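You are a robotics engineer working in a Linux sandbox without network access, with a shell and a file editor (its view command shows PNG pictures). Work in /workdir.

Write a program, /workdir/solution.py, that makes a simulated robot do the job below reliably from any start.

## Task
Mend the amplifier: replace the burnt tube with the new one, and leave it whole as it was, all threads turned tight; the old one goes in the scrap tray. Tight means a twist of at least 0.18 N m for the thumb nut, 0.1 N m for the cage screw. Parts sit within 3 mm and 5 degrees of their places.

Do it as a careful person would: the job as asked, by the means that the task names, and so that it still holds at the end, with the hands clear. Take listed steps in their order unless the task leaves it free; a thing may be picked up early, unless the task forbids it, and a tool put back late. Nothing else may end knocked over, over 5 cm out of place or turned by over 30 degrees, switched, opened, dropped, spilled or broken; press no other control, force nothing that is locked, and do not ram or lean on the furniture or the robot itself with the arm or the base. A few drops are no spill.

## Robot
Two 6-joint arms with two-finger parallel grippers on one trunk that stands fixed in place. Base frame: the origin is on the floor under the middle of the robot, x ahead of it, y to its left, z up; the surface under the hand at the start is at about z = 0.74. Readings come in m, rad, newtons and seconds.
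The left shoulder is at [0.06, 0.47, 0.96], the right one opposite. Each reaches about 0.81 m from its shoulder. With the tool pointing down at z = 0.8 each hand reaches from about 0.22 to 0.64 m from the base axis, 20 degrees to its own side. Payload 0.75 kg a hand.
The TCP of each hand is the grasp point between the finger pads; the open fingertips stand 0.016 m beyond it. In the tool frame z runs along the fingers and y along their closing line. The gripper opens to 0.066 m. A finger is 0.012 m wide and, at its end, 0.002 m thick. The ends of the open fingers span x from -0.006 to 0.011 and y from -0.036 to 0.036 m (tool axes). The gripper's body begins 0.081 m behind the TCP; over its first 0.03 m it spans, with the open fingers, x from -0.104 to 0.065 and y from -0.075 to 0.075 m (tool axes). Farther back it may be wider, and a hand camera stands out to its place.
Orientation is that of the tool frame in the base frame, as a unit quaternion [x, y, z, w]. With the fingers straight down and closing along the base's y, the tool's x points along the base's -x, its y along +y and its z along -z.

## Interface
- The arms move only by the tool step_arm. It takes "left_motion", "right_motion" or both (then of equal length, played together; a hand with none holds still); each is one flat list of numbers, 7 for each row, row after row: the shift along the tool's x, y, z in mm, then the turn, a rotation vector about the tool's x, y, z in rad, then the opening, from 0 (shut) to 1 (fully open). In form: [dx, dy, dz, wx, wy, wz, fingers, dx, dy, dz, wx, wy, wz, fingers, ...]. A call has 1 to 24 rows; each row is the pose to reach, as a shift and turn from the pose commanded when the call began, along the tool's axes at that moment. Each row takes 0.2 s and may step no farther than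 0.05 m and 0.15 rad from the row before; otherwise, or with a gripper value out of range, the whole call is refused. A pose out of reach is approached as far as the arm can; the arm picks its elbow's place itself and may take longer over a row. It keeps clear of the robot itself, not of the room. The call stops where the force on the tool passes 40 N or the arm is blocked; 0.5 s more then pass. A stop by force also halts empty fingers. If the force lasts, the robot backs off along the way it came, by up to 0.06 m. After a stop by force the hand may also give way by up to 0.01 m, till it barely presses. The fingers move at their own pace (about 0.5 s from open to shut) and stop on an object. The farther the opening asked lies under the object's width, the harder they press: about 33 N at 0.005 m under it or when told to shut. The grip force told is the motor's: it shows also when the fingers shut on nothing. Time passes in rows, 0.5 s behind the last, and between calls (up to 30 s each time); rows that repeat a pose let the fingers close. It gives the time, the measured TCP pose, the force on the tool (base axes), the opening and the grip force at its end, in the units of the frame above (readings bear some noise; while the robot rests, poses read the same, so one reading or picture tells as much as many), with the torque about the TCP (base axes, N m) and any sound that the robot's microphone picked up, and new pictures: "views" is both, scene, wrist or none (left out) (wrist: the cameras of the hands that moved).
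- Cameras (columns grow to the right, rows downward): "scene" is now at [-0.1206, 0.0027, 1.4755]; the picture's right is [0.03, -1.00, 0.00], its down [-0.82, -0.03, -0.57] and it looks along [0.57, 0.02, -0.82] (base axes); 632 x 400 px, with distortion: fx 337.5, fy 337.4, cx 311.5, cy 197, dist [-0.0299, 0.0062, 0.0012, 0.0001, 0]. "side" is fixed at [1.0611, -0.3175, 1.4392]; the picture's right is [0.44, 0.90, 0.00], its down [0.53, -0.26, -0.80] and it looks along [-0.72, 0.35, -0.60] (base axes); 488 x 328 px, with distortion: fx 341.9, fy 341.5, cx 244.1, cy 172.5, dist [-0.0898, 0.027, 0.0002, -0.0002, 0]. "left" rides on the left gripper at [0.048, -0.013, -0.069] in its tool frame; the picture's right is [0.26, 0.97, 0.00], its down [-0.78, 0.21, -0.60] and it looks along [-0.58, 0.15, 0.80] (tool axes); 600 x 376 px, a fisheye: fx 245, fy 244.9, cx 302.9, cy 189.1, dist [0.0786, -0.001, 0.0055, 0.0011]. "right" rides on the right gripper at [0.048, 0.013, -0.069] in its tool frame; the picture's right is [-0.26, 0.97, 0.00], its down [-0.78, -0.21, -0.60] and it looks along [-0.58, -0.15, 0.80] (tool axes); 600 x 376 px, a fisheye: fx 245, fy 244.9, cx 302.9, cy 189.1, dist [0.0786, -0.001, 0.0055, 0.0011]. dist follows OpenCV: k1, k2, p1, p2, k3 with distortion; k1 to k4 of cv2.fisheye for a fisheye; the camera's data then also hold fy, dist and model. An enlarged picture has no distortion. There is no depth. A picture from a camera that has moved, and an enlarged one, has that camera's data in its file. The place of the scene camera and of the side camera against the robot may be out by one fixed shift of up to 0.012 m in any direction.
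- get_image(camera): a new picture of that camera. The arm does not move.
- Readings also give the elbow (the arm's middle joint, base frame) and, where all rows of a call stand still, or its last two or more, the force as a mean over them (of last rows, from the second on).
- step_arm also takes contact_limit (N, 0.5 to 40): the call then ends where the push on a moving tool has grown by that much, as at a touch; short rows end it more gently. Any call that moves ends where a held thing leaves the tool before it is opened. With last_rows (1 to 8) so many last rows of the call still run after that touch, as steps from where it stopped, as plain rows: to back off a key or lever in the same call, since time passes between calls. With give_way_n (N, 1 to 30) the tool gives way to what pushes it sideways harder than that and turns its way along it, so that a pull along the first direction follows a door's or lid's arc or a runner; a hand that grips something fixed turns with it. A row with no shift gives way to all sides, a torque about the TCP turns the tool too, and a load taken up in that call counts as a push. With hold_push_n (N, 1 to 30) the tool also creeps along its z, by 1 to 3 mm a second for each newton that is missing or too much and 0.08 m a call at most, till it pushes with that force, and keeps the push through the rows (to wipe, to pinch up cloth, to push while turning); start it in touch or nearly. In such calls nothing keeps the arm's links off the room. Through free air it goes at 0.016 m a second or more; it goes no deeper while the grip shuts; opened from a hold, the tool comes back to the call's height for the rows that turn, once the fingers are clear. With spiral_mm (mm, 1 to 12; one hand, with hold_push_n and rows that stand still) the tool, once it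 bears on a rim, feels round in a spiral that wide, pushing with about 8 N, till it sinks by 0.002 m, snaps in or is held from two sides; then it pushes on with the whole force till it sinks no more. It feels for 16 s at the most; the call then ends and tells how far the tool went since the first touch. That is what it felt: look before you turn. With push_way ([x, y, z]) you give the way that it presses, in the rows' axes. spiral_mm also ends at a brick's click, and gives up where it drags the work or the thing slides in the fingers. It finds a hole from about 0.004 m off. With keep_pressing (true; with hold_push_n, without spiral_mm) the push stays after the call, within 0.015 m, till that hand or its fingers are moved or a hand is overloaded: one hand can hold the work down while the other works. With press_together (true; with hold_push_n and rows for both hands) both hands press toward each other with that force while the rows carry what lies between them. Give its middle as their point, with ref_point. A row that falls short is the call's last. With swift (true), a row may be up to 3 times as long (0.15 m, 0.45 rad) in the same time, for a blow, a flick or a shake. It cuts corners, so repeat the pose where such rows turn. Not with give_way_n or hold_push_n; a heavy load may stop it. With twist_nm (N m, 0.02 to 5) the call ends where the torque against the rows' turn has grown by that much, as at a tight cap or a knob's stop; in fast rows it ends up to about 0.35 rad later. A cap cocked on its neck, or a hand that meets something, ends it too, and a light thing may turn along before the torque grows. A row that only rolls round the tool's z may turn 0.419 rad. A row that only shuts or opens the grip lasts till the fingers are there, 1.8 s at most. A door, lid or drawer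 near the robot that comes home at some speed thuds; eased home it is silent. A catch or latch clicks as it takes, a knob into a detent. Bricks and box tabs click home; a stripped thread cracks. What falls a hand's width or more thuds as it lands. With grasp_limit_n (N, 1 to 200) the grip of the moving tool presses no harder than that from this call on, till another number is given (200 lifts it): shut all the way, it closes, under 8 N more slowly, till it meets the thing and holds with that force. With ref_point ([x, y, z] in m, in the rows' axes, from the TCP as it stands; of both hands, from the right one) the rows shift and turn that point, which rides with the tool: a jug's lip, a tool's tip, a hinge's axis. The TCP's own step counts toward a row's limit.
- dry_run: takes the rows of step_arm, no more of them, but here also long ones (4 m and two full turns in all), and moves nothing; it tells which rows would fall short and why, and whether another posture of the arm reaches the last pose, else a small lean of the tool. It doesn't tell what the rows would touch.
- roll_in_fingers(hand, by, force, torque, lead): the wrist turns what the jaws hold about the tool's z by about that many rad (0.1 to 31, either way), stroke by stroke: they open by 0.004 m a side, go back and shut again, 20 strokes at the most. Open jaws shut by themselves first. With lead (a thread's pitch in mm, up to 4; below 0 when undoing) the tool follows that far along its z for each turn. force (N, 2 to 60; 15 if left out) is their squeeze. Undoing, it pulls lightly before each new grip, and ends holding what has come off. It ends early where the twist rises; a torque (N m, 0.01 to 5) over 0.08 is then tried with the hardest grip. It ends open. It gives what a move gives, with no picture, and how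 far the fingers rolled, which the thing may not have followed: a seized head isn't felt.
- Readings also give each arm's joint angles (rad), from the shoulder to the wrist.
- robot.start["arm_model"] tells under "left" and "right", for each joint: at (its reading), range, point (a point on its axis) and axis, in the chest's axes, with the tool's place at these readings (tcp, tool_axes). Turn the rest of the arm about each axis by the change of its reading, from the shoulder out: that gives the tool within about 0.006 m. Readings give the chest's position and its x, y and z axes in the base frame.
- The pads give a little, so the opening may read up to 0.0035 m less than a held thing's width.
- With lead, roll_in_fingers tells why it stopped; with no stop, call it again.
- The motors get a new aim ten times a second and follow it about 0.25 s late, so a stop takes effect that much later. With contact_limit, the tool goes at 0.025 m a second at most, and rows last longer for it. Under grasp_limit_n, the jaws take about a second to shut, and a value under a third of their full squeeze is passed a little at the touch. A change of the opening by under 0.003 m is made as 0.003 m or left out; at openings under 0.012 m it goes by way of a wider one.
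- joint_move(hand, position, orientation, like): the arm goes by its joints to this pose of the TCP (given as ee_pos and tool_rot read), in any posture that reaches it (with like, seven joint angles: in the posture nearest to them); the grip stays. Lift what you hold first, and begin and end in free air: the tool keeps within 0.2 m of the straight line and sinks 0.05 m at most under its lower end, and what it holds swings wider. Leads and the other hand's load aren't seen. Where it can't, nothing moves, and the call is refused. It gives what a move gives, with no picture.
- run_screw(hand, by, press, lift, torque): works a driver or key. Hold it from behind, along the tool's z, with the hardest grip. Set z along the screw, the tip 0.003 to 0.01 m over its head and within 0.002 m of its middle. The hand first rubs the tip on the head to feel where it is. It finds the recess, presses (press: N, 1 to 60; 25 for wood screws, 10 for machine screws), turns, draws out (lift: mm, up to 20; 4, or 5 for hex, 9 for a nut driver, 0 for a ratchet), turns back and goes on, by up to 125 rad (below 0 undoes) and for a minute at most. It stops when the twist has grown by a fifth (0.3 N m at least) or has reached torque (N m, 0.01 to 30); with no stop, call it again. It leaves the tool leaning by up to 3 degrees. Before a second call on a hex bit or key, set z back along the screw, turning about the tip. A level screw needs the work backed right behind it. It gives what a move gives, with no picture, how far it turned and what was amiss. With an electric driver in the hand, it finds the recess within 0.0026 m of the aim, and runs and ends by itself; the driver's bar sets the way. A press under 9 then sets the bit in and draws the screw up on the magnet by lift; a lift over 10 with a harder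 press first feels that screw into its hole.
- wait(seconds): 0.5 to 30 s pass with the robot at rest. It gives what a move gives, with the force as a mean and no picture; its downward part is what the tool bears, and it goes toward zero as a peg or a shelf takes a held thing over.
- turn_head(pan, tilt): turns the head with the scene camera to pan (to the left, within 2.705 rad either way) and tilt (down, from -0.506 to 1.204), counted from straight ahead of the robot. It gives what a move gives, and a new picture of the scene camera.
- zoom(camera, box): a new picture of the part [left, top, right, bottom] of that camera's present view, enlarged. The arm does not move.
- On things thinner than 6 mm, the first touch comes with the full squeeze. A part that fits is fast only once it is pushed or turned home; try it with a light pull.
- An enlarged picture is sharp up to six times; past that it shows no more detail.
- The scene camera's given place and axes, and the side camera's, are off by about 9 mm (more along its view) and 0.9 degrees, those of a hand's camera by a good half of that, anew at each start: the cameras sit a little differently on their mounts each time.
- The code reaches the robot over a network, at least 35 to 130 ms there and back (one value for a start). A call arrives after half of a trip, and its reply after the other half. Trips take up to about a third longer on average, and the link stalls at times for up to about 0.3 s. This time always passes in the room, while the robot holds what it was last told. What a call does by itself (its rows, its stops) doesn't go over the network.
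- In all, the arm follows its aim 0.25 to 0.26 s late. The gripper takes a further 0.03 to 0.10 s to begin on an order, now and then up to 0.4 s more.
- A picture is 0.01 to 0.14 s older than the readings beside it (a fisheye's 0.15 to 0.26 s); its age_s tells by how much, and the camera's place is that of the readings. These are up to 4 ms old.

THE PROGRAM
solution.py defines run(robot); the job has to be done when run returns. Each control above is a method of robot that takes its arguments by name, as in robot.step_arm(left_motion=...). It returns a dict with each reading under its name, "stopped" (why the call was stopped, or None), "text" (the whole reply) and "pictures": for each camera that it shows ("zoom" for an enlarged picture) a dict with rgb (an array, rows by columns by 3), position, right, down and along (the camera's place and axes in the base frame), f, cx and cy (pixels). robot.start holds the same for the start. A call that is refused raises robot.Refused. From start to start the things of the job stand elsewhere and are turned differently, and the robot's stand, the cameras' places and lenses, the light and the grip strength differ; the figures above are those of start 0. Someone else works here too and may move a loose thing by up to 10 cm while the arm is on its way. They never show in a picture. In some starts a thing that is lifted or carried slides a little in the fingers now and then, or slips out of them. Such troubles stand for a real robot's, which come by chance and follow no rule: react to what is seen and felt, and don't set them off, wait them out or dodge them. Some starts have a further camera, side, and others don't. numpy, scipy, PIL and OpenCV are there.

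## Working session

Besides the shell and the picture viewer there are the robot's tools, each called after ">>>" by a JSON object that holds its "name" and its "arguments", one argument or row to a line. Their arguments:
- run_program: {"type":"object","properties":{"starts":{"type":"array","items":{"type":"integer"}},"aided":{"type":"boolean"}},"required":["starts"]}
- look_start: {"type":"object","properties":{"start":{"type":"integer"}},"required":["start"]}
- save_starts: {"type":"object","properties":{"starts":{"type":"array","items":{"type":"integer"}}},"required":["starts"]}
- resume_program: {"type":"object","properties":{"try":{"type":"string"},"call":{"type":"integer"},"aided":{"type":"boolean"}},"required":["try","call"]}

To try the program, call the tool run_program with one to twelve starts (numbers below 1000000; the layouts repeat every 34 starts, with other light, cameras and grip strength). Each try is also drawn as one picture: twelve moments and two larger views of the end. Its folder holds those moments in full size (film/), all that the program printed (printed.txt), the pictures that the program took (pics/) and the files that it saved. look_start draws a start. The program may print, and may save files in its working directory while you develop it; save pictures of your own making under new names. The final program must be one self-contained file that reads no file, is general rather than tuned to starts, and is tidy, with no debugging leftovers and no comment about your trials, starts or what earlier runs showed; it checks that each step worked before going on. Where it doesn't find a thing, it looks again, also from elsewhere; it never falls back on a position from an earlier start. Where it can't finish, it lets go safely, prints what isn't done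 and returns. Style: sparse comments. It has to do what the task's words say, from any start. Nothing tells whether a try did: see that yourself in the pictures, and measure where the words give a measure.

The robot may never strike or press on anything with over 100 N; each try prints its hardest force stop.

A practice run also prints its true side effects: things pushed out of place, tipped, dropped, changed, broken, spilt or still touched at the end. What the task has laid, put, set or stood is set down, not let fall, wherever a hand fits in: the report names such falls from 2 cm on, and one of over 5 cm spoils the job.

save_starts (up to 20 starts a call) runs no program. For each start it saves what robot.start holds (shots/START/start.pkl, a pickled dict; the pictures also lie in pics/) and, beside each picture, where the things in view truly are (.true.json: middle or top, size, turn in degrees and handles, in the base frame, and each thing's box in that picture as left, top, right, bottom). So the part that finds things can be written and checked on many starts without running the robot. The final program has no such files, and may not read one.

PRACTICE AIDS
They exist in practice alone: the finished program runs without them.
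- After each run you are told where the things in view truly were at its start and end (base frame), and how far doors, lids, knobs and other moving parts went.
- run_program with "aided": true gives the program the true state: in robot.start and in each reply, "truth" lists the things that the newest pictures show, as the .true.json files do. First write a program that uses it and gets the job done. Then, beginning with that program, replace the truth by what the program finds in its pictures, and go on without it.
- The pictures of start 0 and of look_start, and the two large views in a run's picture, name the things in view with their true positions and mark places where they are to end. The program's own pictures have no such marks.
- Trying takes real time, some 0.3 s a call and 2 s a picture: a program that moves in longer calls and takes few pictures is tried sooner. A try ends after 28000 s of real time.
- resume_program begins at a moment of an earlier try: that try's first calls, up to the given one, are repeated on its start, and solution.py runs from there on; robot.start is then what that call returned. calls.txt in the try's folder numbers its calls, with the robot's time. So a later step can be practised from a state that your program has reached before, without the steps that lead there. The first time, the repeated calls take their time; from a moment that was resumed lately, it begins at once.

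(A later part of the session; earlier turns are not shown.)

View /workdir/v/a.png

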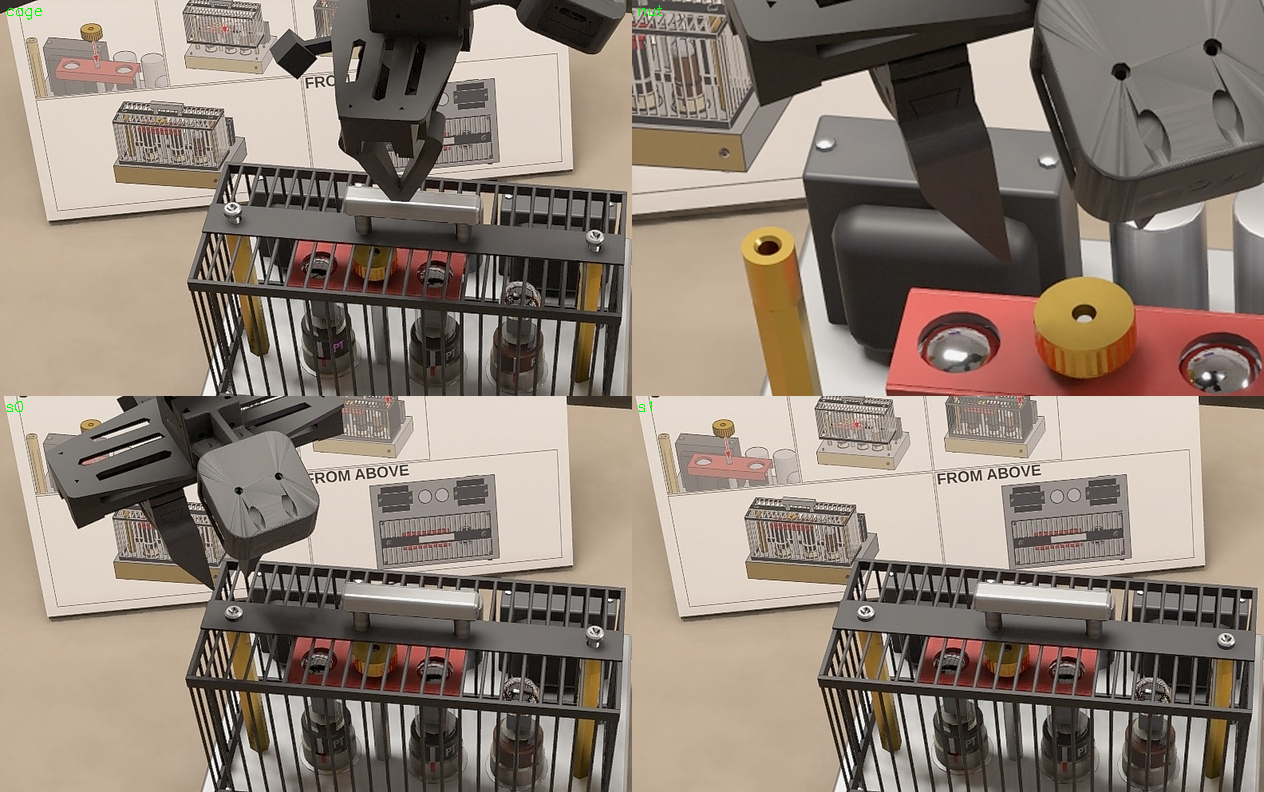

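```bash
cd /workdir; ls; wc -l src/*.py dev/*.py; cat src/a_geom.py src/b_arm.py
```

```text
__pycache__
dev
mont.py
old
pics
runs
shots
solution.py
src
start0
v
   268 src/a_geom.py
   374 src/b_arm.py
    76 src/c_calib.py
   121 src/d_fit.py
    95 src/d_parts.py
   147 src/e_find.py
   103 src/f_thread.py
   656 src/g_job.py
    15 dev/aimchk.py
    35 dev/ba.py
   102 dev/base.py
    35 dev/design.py
    86 dev/drv.py
   102 dev/env.py
    26 dev/fit.py
    18 dev/fric.py
    17 dev/fric2.py
    15 dev/ft.py
    16 dev/ft2.py
    24 dev/lag.py
    13 dev/lay.py
    23 dev/m1.py
     8 dev/p1.py
    19 dev/pk.py
     7 dev/pr.py
    43 dev/sfm.py
     9 dev/t1.py
     7 dev/t_cal.py
    15 dev/tm.py
    10 dev/tm2.py
  2485 total
"""Swap the burnt tube of a caged amplifier with two light arms and their cameras."""
from dataclasses import dataclass
from functools import cached_property

import cv2
import numpy as np
from scipy import ndimage
from scipy.optimize import least_squares
from scipy.spatial.transform import Rotation

MM = 0.001
X, Y, Z = np.eye(3)
DOWN = np.diag([-1.0, 1.0, -1.0])


class Trouble(Exception):
    """A step that did not work."""


class Lost(Trouble):
    """A held thing is no longer in the fingers."""


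# ---------------------------------------------------------------- geometry

def rot(v):
    return cv2.Rodrigues(np.asarray(v, float))[0]


def rotvec(R):
    return Rotation.from_matrix(R).as_rotvec()


def frame(R=np.eye(3), p=(0, 0, 0)):
    M = np.eye(4)
    M[:3, :3], M[:3, 3] = R, p
    return M


def shift(x, y, z):
    return frame(p=(x, y, z))


def inv(M):
    return frame(M[:3, :3].T, -M[:3, :3].T @ M[:3, 3])


def apply(M, points):
    return np.asarray(points, float) @ M[:3, :3].T + M[:3, 3]


def unit(v):
    v = np.asarray(v, float)
    return v / (np.linalg.norm(v, axis=-1, keepdims=True) + 1e-12)


def norm(v):
    return np.linalg.norm(v, axis=-1)


def wrap(angle, period=2 * np.pi):
    return (angle + period / 2) % period - period / 2


def square_up(R):
    u, _, vt = np.linalg.svd(R)
    return u @ vt


def moved(M, step):
    return frame(M[:3, :3], M[:3, 3] + step)


def nudged(M, twist):
    """M shifted by twist[:3] and turned about its own origin by twist[3:], in base axes."""
    return frame(rot(twist[3:]) @ M[:3, :3], M[:3, 3] + twist[:3])


def gap(A, B):
    """The twist that takes A to B."""
    return np.r_[B[:3, 3] - A[:3, 3], rotvec(B[:3, :3] @ A[:3, :3].T)]


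def about(point, turn):
    R = rot(turn)
    return frame(R, point - R @ point)


def swing(a, b):
    """The shortest rotation vector that takes direction a to direction b."""
    a, b = unit(a), unit(b)
    c = np.cross(a, b)
    return unit(c) * np.arctan2(norm(c), a @ b)


def heading(v):
    return np.arctan2(v[1], v[0])


def level(angle):
    return np.array([np.cos(angle), np.sin(angle), 0.0])


def flat_pose(x, y, z, yaw):
    return frame(rot(Z * yaw), (x, y, z))


def down(yaw=0.0, lean=(0, 0, 0)):
    return rot(lean) @ rot(Z * yaw) @ DOWN


def spun(pose, way):
    """The pose turned about its own z till its y is nearest to a direction."""
    return pose @ frame(rot(Z * (heading(way @ pose[:3, :3]) - np.pi / 2)))


def meet(origins, directions):
    """The point nearest to a set of rays."""
    A = np.eye(3) - directions[:, :, None] * directions[:, None, :]
    return np.linalg.solve(A.sum(0) + 1e-9 * np.eye(3), np.einsum('nij,nj->i', A, origins))


# ---------------------------------------------------------------- the hand's shape

OPEN = 0.066
TIP = 0.0162
TIPS = Z * TIP


def finger_section(z, opening):
    """The bounds in x and |y| of a wedge-shaped finger at a tool z."""
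    up = TIP - z
    return (-0.0019 - 0.42 * up, 0.0082 + 0.25 * up + 0.3 * np.maximum(up - 0.05, 0),
            opening / 2 + 0.08 * up, opening / 2 + 0.002 + 0.48 * up)


def in_fingers(points, opening, margin=0.6 * MM):
    x, y, z = np.moveaxis(points, -1, 0)
    back, front, inner, outer = finger_section(z, opening)
    return ((z < TIP + margin) & (x > back - margin) & (x < front + margin)
            & (np.abs(y) > inner - margin) & (np.abs(y) < outer + margin))


def hand_points(opening):
    """Points on the fingers, the camera and the gripper's body, in tool axes."""
    points = []
    for z in np.r_[np.arange(TIP, -0.03, -0.005), np.arange(-0.036, -0.081, -0.011)]:
        back, front, inner, outer = finger_section(z, opening)
        points += [(x, s * y, z) for x in np.linspace(back, front, 5) for y in (inner, (inner + outer) / 2, outer) for s in (1, -1)]
    points += [(x, y, z) for x in np.linspace(-0.104, 0.065, 14) for y in np.linspace(-0.075, 0.075, 13) for z in (-0.081, -0.111)]
    points += [(0.048 + 0.8 * d, y, -0.069 + 0.6 * d) for d in (-0.02, 0, 0.02) for y in np.linspace(-0.033, 0.033, 7)]
    return np.array(points)


def box(pose, size, middle):
    """A box whose size and middle are given in mm in the axes of a pose."""
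    return pose @ shift(*np.multiply(middle, MM)), np.multiply(size, MM / 2)


def clearance(points, boxes):
    nearest = 1.0
    for pose, half in boxes:
        out = np.abs(apply(inv(pose), points)) - half
        nearest = min(nearest, (norm(out.clip(0)) + out.max(1).clip(None, 0)).min())
    return nearest


# ---------------------------------------------------------------- pictures

class View:
    """A picture with its lens; the owner turns the told camera pose into the true one."""

    tube = None

    def __init__(self, picture, owner=None):
        self.rgb = picture['rgb']
        self.size = np.array(self.rgb.shape[1::-1])
        self.focal = np.array([picture['f'], picture.get('fy', picture['f'])])
        self.centre = np.array([picture['cx'], picture['cy']])
        self.model, self.dist = picture.get('model'), picture.get('dist')
        axes = np.array([picture['right'], picture['down'], picture['along']]).T
        self.told = frame(square_up(axes), picture['position'])
        self.owner = owner
        if owner:
            self.joints, self.opening = owner.q.copy(), owner.width
        self.grey = cv2.cvtColor(self.rgb, cv2.COLOR_RGB2GRAY).astype(np.float32)
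        self.cache = {}
        self.update()

    def update(self):
        self.pose = self.owner.camera_pose(self) if self.owner else self.told
        self.eye = self.pose[:3, 3]
        self.tool = self.owner.pose_at(self.joints) if self.owner else None

    def hides(self, points):
        """Which points the camera's own fingers, or a tube in them, stand in front of."""
        if self.tool is None:
            return np.zeros(len(points), bool)
        eye, points = apply(inv(self.tool), self.eye), apply(inv(self.tool), points)
        way = points - eye
        share = np.minimum(np.linspace(0.03, 0.16, 44) / norm(way)[:, None], 0.99)
        samples = eye + way[:, None] * share[..., None]
        hidden = in_fingers(samples, self.opening)
        if self.tube is not None:
            samples = apply(inv(self.tube), samples)
            hidden |= (norm(samples[..., :2]) < 0.018) & (np.abs(samples[..., 2] - 0.031) < 0.046)
        return hidden.any(1)

    @cached_property
    def fingers(self):
        """A mask of the pixels that show the camera's own fingers."""
        width, height = self.size
        if self.tool is None:
            return np.zeros((height, width), np.uint8)
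        uv = np.stack(np.meshgrid(np.arange(3, width, 6), np.arange(3, height, 6)), -1)
        mask = self.hides(self.eye + self.rays(uv).reshape(-1, 3)).reshape(uv.shape[:2]).astype(np.uint8)
        return cv2.resize(cv2.dilate(mask, np.ones((3, 3))), (width, height), interpolation=cv2.INTER_NEAREST)

    def lens(self, P):
        k = self.dist
        if self.model == 'fisheye':
            r = np.hypot(P[..., 0], P[..., 1]) + 1e-12
            t = np.arctan2(r, P[..., 2])
            xy = P[..., :2] * (t * np.polyval([*k[::-1], 1], t * t) / r)[..., None]
        else:
            xy = P[..., :2] / np.maximum(P[..., 2:], 1e-4)
            if self.model == 'radial':
                x, y = xy[..., 0], xy[..., 1]
                r2 = np.minimum(x * x + y * y, 2.5)
                s = 1 + r2 * (k[0] + r2 * (k[1] + r2 * k[4]))
                xy = np.stack([x * s + 2 * k[2] * x * y + k[3] * (r2 + 2 * x * x),
                               y * s + k[2] * (r2 + 2 * y * y) + 2 * k[3] * x * y], -1)
        return xy * self.focal + self.centre

    def bearings(self, uv):
        uv = np.asarray(uv, float)
        xy = (uv - self.centre) / self.focal
        if self.model == 'fisheye':
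            t = np.linspace(0, 1.7, 600)
            t = np.interp(norm(xy), t * np.polyval([*self.dist[::-1], 1], t * t), t)[..., None]
            return np.concatenate([unit(xy) * np.sin(t), np.cos(t)], -1)
        P = np.concatenate([xy, np.ones_like(xy[..., :1])], -1)
        for _ in range(8 if self.model else 0):
            P[..., :2] += (uv - self.lens(P)) / self.focal
        return unit(P)

    def project(self, points):
        return self.lens((np.asarray(points, float) - self.eye) @ self.pose[:3, :3])

    def rays(self, uv):
        return self.bearings(uv) @ self.pose[:3, :3].T

    def on_plane(self, uv, z):
        d = self.rays(uv)
        return self.eye + d * ((z - self.eye[2]) / d[..., 2:])

    def inside(self, uv, margin=2):
        ok = np.all((uv >= margin) & (uv <= self.size - 1 - margin), axis=-1)
        if self.model == 'fisheye':
            ok &= norm(uv - self.centre) < 0.49 * self.size[0] - margin
        return ok

    def sample(self, image, uv):
        flat = np.asarray(uv, np.float32).reshape(-1, 2)
        count = len(flat)
        flat = np.concatenate([flat, np.zeros((-count % 512 + 512, 2), np.float32)]).reshape(-1, 512, 2)
        out = cv2.remap(image, flat, None, cv2.INTER_LINEAR, borderMode=cv2.BORDER_REPLICATE)
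        return out.reshape(-1, *image.shape[2:])[:count].reshape(*np.shape(uv)[:-1], *image.shape[2:])


# ---------------------------------------------------------------- arms

JOINTS = [0, 1, 3, 4, 5, 6]
BAND = np.array([2.2, 15.5, 6.5, 2.0, 3.0, 2.5]) * MM       # half the dead band of each joint, rad
STIFFNESS = np.array([52.0, 125.0, 220.0, 20.0, 55.0, 10.0])  # N m per rad


class Chain:
    """Kinematics of one arm."""

    def __init__(self, start, side):
        model = start['arm_model'][side]
        chest = frame(np.array(start['chest axes']).T, start['chest position'])
        self.zero = np.array(model['at'])[JOINTS]
        self.points = apply(chest, np.array(model['point'])[JOINTS])
        self.axes = unit(np.array(model['axis'])[JOINTS] @ chest[:3, :3].T)
        self.tool = chest @ frame(square_up(np.array(model['tool_axes']).T), model['tcp'])
        self.low, self.high = np.array(model['range'])[JOINTS].T
        upper, fore = self.points[2] - self.points[1], self.points[4] - self.points[2]
        self.straight = self.zero[2] - swing(upper, fore) @ self.axes[2]
        self.spin = np.sign(self.axes[5] @ self.tool[:3, 2])

    def links(self, q):
        M, points, axes = np.eye(4), [], []
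        for point, axis, turn in zip(self.points, self.axes, q - self.zero):
            points.append(apply(M, point))
            axes.append(M[:3, :3] @ axis)
            M = M @ about(point, axis * turn)
        return M @ self.tool, np.array(points), np.array(axes)

    def forward(self, q):
        return self.links(q)[0]

    def jacobian(self, q):
        M, points, axes = self.links(q)
        return M, np.vstack([np.cross(axes, M[:3, 3] - points).T, axes.T])

    def solve(self, pose, q):
        q = np.array(q, float)
        for _ in range(40):
            M, J = self.jacobian(q)
            error = gap(M, pose)
            if np.abs(error).max() < 1e-6:
                return q
            step = np.linalg.solve(J.T @ J + 1e-6 * np.eye(6), J.T @ error)
            q += step / max(1, np.abs(step).max() / 0.3)
            q[2] = max(q[2], self.straight + 0.02)
        return None

    def guess(self, pose):
        """Joints for a pose, elbow up and wrist bent down; None if out of reach."""
        _, points, _ = self.links(self.zero)
        wrist = apply(pose, apply(inv(self.tool), points[4]))
        q = np.array([self.zero[0], 0.3, 1.2, 0.0, 1.4, 0.0])
        q[0] += wrap(heading(wrist - points[1]) - heading(points[4] - points[1])) * self.axes[0, 2]
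        M = self.forward(q)
        tilt = rot(swing(M[:3, 2], pose[:3, 2])) @ M[:3, :3]
        q[5] = rotvec(pose[:3, :3] @ tilt.T) @ pose[:3, 2] * self.spin
        q = self.solve(pose, q)
        if q is not None:
            q[5] = wrap(q[5])
        return q

    def margin(self, q):
        if q is None:
            return -1.0
        return min((q - self.low).min(), (self.high - q).min(), q[2] - self.straight - 0.12, q[4] - 0.2)


class Arm:
    """One arm. Joint values are those that are read; poses are true ones."""

    def __init__(self, cell, side):
        self.cell, self.side = cell, side
        self.sign = 1 if side == 'left' else -1
        self.chain = Chain(cell.robot.start, side)
        self.errors = np.zeros(12)
        self.grip, self.held = 1.0, None
        self.load, self.bias, self.lead = np.zeros(3), np.zeros(3), np.zeros(6)
        self.read(cell.robot.start)
        self.aim, self.adrift = self.q.copy(), True
        self.lens = View(cell.robot.start['pictures'][side])
        self.eye = inv(self.chain.tool) @ self.lens.told

    def read(self, reply):
        get = lambda name: np.array(reply[f'{self.side}_{name}'], float)
        q = get('joint angles')[JOINTS]
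        M, J = self.chain.jacobian(q)
        told = frame(Rotation.from_quat(get('tool_rot')).as_matrix(), get('ee_pos'))
        weight = np.array([1 / 0.0001] * 3 + [1 / 0.0007] * 3)
        A = np.vstack([J * weight[:, None], np.eye(6) / 0.0008])
        self.q = q + np.linalg.lstsq(A, np.r_[gap(M, told) * weight, np.zeros(6)], rcond=None)[0]
        self.width, self.squeeze = float(get('gripper_width')), float(get('grip_force'))
        self.force, self.moment = get('ft_force'), get('moment')

    def pose_at(self, q):
        return self.chain.forward(q + self.errors[:6])

    @property
    def pose(self):
        return self.pose_at(self.q)

    @property
    def mount(self):
        return self.eye @ frame(rot(self.errors[9:]), self.errors[6:9])

    def camera_pose(self, view):
        correction = self.pose_at(view.joints) @ inv(self.chain.forward(view.joints))
        return correction @ view.told @ frame(rot(self.errors[9:]), self.errors[6:9])

    def joints_for(self, pose, near=None):
        q = self.chain.guess(pose) if near is None else self.chain.solve(pose, near + self.errors[:6])
        return None if q is None else q - self.errors[:6]

    def reaches(self, pose, margin=0.1):
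        return self.chain.margin(self.joints_for(pose)) > margin

    def allowed(self, pose):
        """Whether the robot lets the hand down to a pose, or would meet itself there."""
        high, low = (self.joints_for(M) for M in (self.raised(pose, 0.15), moved(pose, (-0.004, 0, -0.008))))
        if high is None or low is None:
            return False
        path = [*np.linspace(self.aim, high, 9)[1:], *np.linspace(high, low, 4)[1:]]
        rows = np.reshape(self.rows(path, 0.8), (-1, 7))
        for before, row in zip(rows, rows[1:]):
            row[3:6] = min(row[3:6], row[3:6] - 2 * np.pi * unit(row[3:6]), key=lambda turn: norm(turn - before[3:6]))
        return 'would meet' not in self.cell.call('dry_run', **{f'{self.side}_motion': rows.ravel().tolist()})['text']

    def leaned(self, pose, margin=0.24):
        """The pose, leaning about its fingertips as little as brings it into reach."""
        tips = apply(pose, TIPS)
        away = np.cross(-Z, unit((tips - self.chain.points[1]) * [1, 1, 0]))

        def works(lean):
            q = self.joints_for(about(tips, away * lean) @ pose)
            return q is not None and q[2] - self.chain.straight > 0.12 + margin

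        low, high = 0.0, 0.0 if works(0) else 1.0
        while high - low > 0.003:
            low, high = (low, (low + high) / 2) if works((low + high) / 2) else ((low + high) / 2, high)
        return about(tips, away * high) @ pose

    def raised(self, pose, height):
        return self.leaned(moved(pose, Z * height), 0.1)

    def over(self, tips, roll):
        """An upright hand with its fingertips at a point and its last joint at roll."""
        return self.rolled(self.leaned(frame(DOWN, tips + TIPS)), roll)

    def rolled(self, pose, roll):
        """The pose turned about its z so that the last joint stands at roll."""
        q = self.joints_for(pose)
        if q is None:
            raise Trouble(f'the {self.side} hand cannot reach {pose[:3, 3].round(3)}')
        return self.pose_at(np.r_[q[:5], roll])

    def rolling(self, aim, to, step=0.41):
        return [np.r_[aim[:5], t] for t in np.linspace(aim[5], to, int(abs(to - aim[5]) / step) + 2)[1:]]

    def roll(self, to, step=0.41, **options):
        return self.cell.play({self: self.rolling(self.aim, to, step)}, **options)

    def rows(self, aims, grips):
        back, out = inv(self.chain.forward(self.aim)), []
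        for q, grip in zip(aims, np.broadcast_to(grips, len(aims))):
            M = back @ self.chain.forward(q)
            out += [*(M[:3, 3] / MM), *rotvec(M[:3, :3]), grip]
        return [float(v) for v in out]

    def sag(self, q, load=None, point=(0, 0, 0)):
        """How far the aim lies off the joints at rest while the tool exerts a force."""
        M, points, axes = self.chain.links(q + self.errors[:6])
        hand = (points[4] + M[:3, 3]) / 2
        lever = lambda j, at: np.cross(at - points[j], -Z) @ axes[j]
        sag = -np.array([0, 0.033 * (lever(1, points[2]) + lever(1, hand)), 0.02 * lever(2, hand),
                         0.06 * lever(3, hand), 0.03 * lever(4, hand), 0])
        load = self.load if load is None else self.load + load
        return sag + np.cross(axes, apply(M, point) - points) @ load / STIFFNESS

    def led(self, path, load=None):
        """Aims that lead the joints along a path through their friction."""
        aims, last, lead = [], self.q, np.clip(self.aim - self.q - self.sag(self.q), -BAND, BAND)
        for q in path:
            lead = np.clip(lead + 4 * (q - last), -BAND, BAND)
            aims.append(q + self.sag(q, load) + lead)
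            last = q
        return aims

    def need(self, pose):
        q = self.joints_for(pose)
        if self.chain.margin(q) < 0:
            raise Trouble(f'the {self.side} hand cannot reach {pose[:3, 3].round(3)}')
        return q

    def above(self, pose, height, point=TIPS):
        """The pose with a point of the tool raised, leaning a little so that shoulder and elbow both rise."""
        q, goal = self.need(pose), apply(pose, point) + Z * height
        tangent = unit(np.cross(Z, goal - self.chain.points[1]))
        axes = np.array([Z, np.cross(tangent, Z)])
        q[2] = max(q[2] - 1.5 * height, min(q[2], self.chain.straight + 0.2))
        for _ in range(4):
            M, J = self.chain.jacobian(q + self.errors[:6])
            J[:3] += np.cross(J[3:].T, M[:3, :3] @ point).T
            error = np.r_[goal - apply(M, point), axes @ gap(M, pose)[3:]]
            q[[0, 1, 3, 4, 5]] += np.linalg.solve(np.vstack([J[:3], axes @ J[3:]])[:, [0, 1, 3, 4, 5]], error)
        return self.pose_at(q)

    def aim_for(self, pose):
        q = self.need(moved(pose, self.bias))
        return q + self.sag(q) + self.lead

    def place(self, pose, point=TIPS, height=0.014):
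        """Come down to a pose from a little way up, each joint from a fixed side, and learn from the miss."""
        if self.adrift:
            self.go(self.above(self.pose, height, point))
            self.cell.anchor(self, self.q + self.sag(self.q))
        run = self.need(self.above(pose, height, point)) - self.need(pose)
        J = self.chain.jacobian(self.q)[1]
        run[[0, 3]] += np.where(np.abs(run[[0, 3]]) < 0.004, [0.005, -0.005 * np.sign(J[:3, 0] @ J[:3, 3])], 0)
        self.lead = np.clip(-4 * run, -BAND, BAND)
        goal = self.aim_for(pose)
        start = goal + run - 2 * self.lead
        path = self.between(self.aim, np.r_[start[:5], self.aim[5]])
        path += [path[-1]] + self.rolling(path[-1], start[5])
        self.cell.drive({self: path + self.between(start, goal, 0.02)}, hold=1)
        miss = apply(pose, point) - apply(self.pose, point)
        self.bias = np.clip(self.bias + miss * np.interp(np.abs(miss), [0.5 * MM, 2 * MM], [0.4, 0.9]), -0.015, 0.015)
        return miss

    def hover(self, pose, height=0.0, point=TIPS, within=0.9 * MM, upright=0.6):
        """Place the hand till the miss is small; upright is the weight of a miss in height."""
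        last = 0.0
        for _ in range(7):
            miss = self.place(self.above(pose, height, point), point)
            rests = max(miss[2], last) < -MM and abs(miss[2] - last) < 0.3 * MM
            if rests or norm(miss * [1, 1, upright]) < within:
                return
            last = miss[2]

    def lower(self, pose, beyond=0.0, point=TIPS, step=3 * MM):
        """Go on down from a hover, aiming beyond a pose; tells how far above the pose the hand has stayed."""
        self.cell.drive({self: self.between(self.aim, self.aim_for(self.above(pose, -beyond, point)), step)}, hold=1)
        return self.height(point) - apply(pose, point)[2]

    def feel_in(self, force=8):
        """Press down and feel round in a spiral till the held thing sinks."""
        self.cell.play({self: [self.aim] * 2}, hold_push_n=force, spiral_mm=4, push_way=(-self.pose[2, :3]).tolist())
        self.aim, self.adrift = self.q.copy(), True

    def height(self, point=TIPS):
        return apply(self.pose, point)[2]

    def bear(self, force, point=TIPS):
        """The aim at which the hand stays where it is and pushes down with a force (up, below zero)."""
        way = -np.sign(self.chain.jacobian(self.q)[1][2]) * [0, 1, 1, 0, 0, 0]
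        return self.q + self.sag(self.q, -Z * force, point) + way * BAND * np.clip(force / 2, -1, 1)

    def push(self, force, point=TIPS, hold=0):
        self.cell.play({self: self.between(self.aim, self.bear(force, point), 0.008, 0.04)}, hold=hold)

    def route(self, *poses, step=0.03, turn=0.12):
        path, last = [], self.q
        for pose in poses:
            q = self.need(pose)
            path += self.between(last, q, step, turn)
            last = q
        path = self.led(path)
        return self.between(self.aim, path[0], 0.035, 0.13) + path[1:]

    def go(self, *poses, step=0.03, hold=0):
        self.cell.drive({self: self.route(*poses, step=step)}, hold=hold)

    def travel(self, pose, over, step=0.03, hold=0):
        """Up, across with the fingertips no lower than over, and down."""
        stops = [self.raised(M, over - apply(M, TIPS)[2]) for M in (self.pose, pose) if apply(M, TIPS)[2] < over - 0.003]
        if self.adrift:
            if self.height() < over - 0.003:
                self.go(stops.pop(0), step=step)
            self.cell.anchor(self, self.q + self.sag(self.q))
        if norm((pose - self.pose)[:3, 3]) > 0.1:
            self.bias = np.zeros(3)
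        self.go(*stops, pose, step=step, hold=hold)

    def set_grip(self, width, hold=0, **options):
        self.grip = float(np.clip(width / OPEN, 0, 1))
        return self.cell.play({self: [self.aim]}, hold=hold, **options)

    def let_go(self, opening, height=0.04):
        self.load, self.held = np.zeros(3), None
        self.set_grip(opening)
        self.go(self.above(self.pose, height), step=0.012)

    def holds(self, width):
        """Whether the fingers are shut on something of about that width."""
        return self.squeeze > 5 and width - 4 * MM < self.width < width + 2 * MM

    def between(self, a, b, step=0.03, turn=0.12):
        """Joint values along the straight line from joints a to joints b."""
        A, B = self.chain.forward(a), self.chain.forward(b)
        count = max(norm(B[:3, 3] - A[:3, 3]) / step, np.abs(b - a).max() / turn, 1)
        while True:
            path, last = [], A
            for t in np.linspace(0, 1, int(np.ceil(count)) + 1)[1:]:
                q = a + (b - a) * t
                line = frame(self.chain.forward(q)[:3, :3], A[:3, 3] + (B[:3, 3] - A[:3, 3]) * t)
                exact = self.chain.solve(line, q)
                path.append(exact if self.chain.margin(exact) > 0 else q)
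            poses = [A] + [self.chain.forward(q) for q in path]
            steps = np.array([gap(P, Q) for P, Q in zip(poses, poses[1:])])
            if norm(steps[:, :3]).max() < 0.04 and norm(steps[:, 3:]).max() < 0.135:
                return path
            count *= 1.25


class Cell:
    """The robot: both arms and the head camera."""

    def __init__(self, robot):
        self.robot, self.cut, self.snapped = robot, None, False
        self.arms = self.left, self.right = Arm(self, 'left'), Arm(self, 'right')
        self.head = View(robot.start['pictures']['scene'])

    def call(self, name, **arguments):
        reply = getattr(self.robot, name)(**arguments)
        if 'left_ee_pos' in reply:
            self.snapped |= any(line.startswith('heard') and 'snap' in line for line in reply['text'].splitlines())
            for arm in self.arms:
                arm.read(reply)
        return reply

    def play(self, paths, hold=0, **options):
        """Send joint aims to one or both arms."""
        length = max(len(p) for p in paths.values()) + hold
        paths = {arm: list(p) + [p[-1]] * (length - len(p)) for arm, p in paths.items()}
        for i in range(0, length, 24):
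            rows = {f'{arm.side}_motion': arm.rows(p[i:i + 24], arm.grip) for arm, p in paths.items()}
            reply = self.call('step_arm', **rows, **options)
            self.cut = reply['stopped'] or ('out of reach' if 'out of reach' in reply['text'] else None)
            for arm, p in paths.items():
                arm.aim = arm.q.copy() if self.cut else p[i:i + 24][-1].copy()
                arm.adrift |= bool(self.cut)
            if self.cut:
                break
        return reply

    def drive(self, paths, hold=0):
        """Play aims that have to be followed to their end."""
        self.play(paths, hold)
        if self.cut:
            raise (Lost if 'left the tool' in self.cut else Trouble)(self.cut.split(';')[0])

    def anchor(self, arm, q):
        """Give the arm an absolute aim, so that the aim is known again."""
        M = arm.chain.forward(q)
        self.call('joint_move', hand=arm.side, position=M[:3, 3].tolist(),
                  orientation=Rotation.from_matrix(M[:3, :3]).as_quat().tolist(), like=np.insert(q, 2, 0).tolist())
        arm.aim, arm.adrift = q.copy(), False

    def look(self, arm):
        view = View(self.call('get_image', camera=arm.side)['pictures'][arm.side], arm)
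        view.tube = arm.held
        return view

    def zoom(self, arm, points, radius=0.0):
        """An enlarged picture, by a hand or else by the head, that holds balls of a radius round the points."""
        lens, eye, camera = (arm.lens, arm.pose @ arm.mount, arm.side) if arm else (self.head, self.head.pose, 'scene')
        points = np.atleast_2d(points)[:, None] + radius * np.vstack([eye[:3, :2].T, -eye[:3, :2].T])
        uv = lens.lens(apply(inv(eye), points.reshape(-1, 3)))
        low, high = np.clip(uv.min(0), 0, lens.size - 30), np.clip(uv.max(0), 30, lens.size)
        high = np.maximum(high, low + 30)
        reply = self.call('zoom', camera=camera, box=[int(v) for v in (*low, *high)])
        return View(reply['pictures']['zoom'], arm)
```

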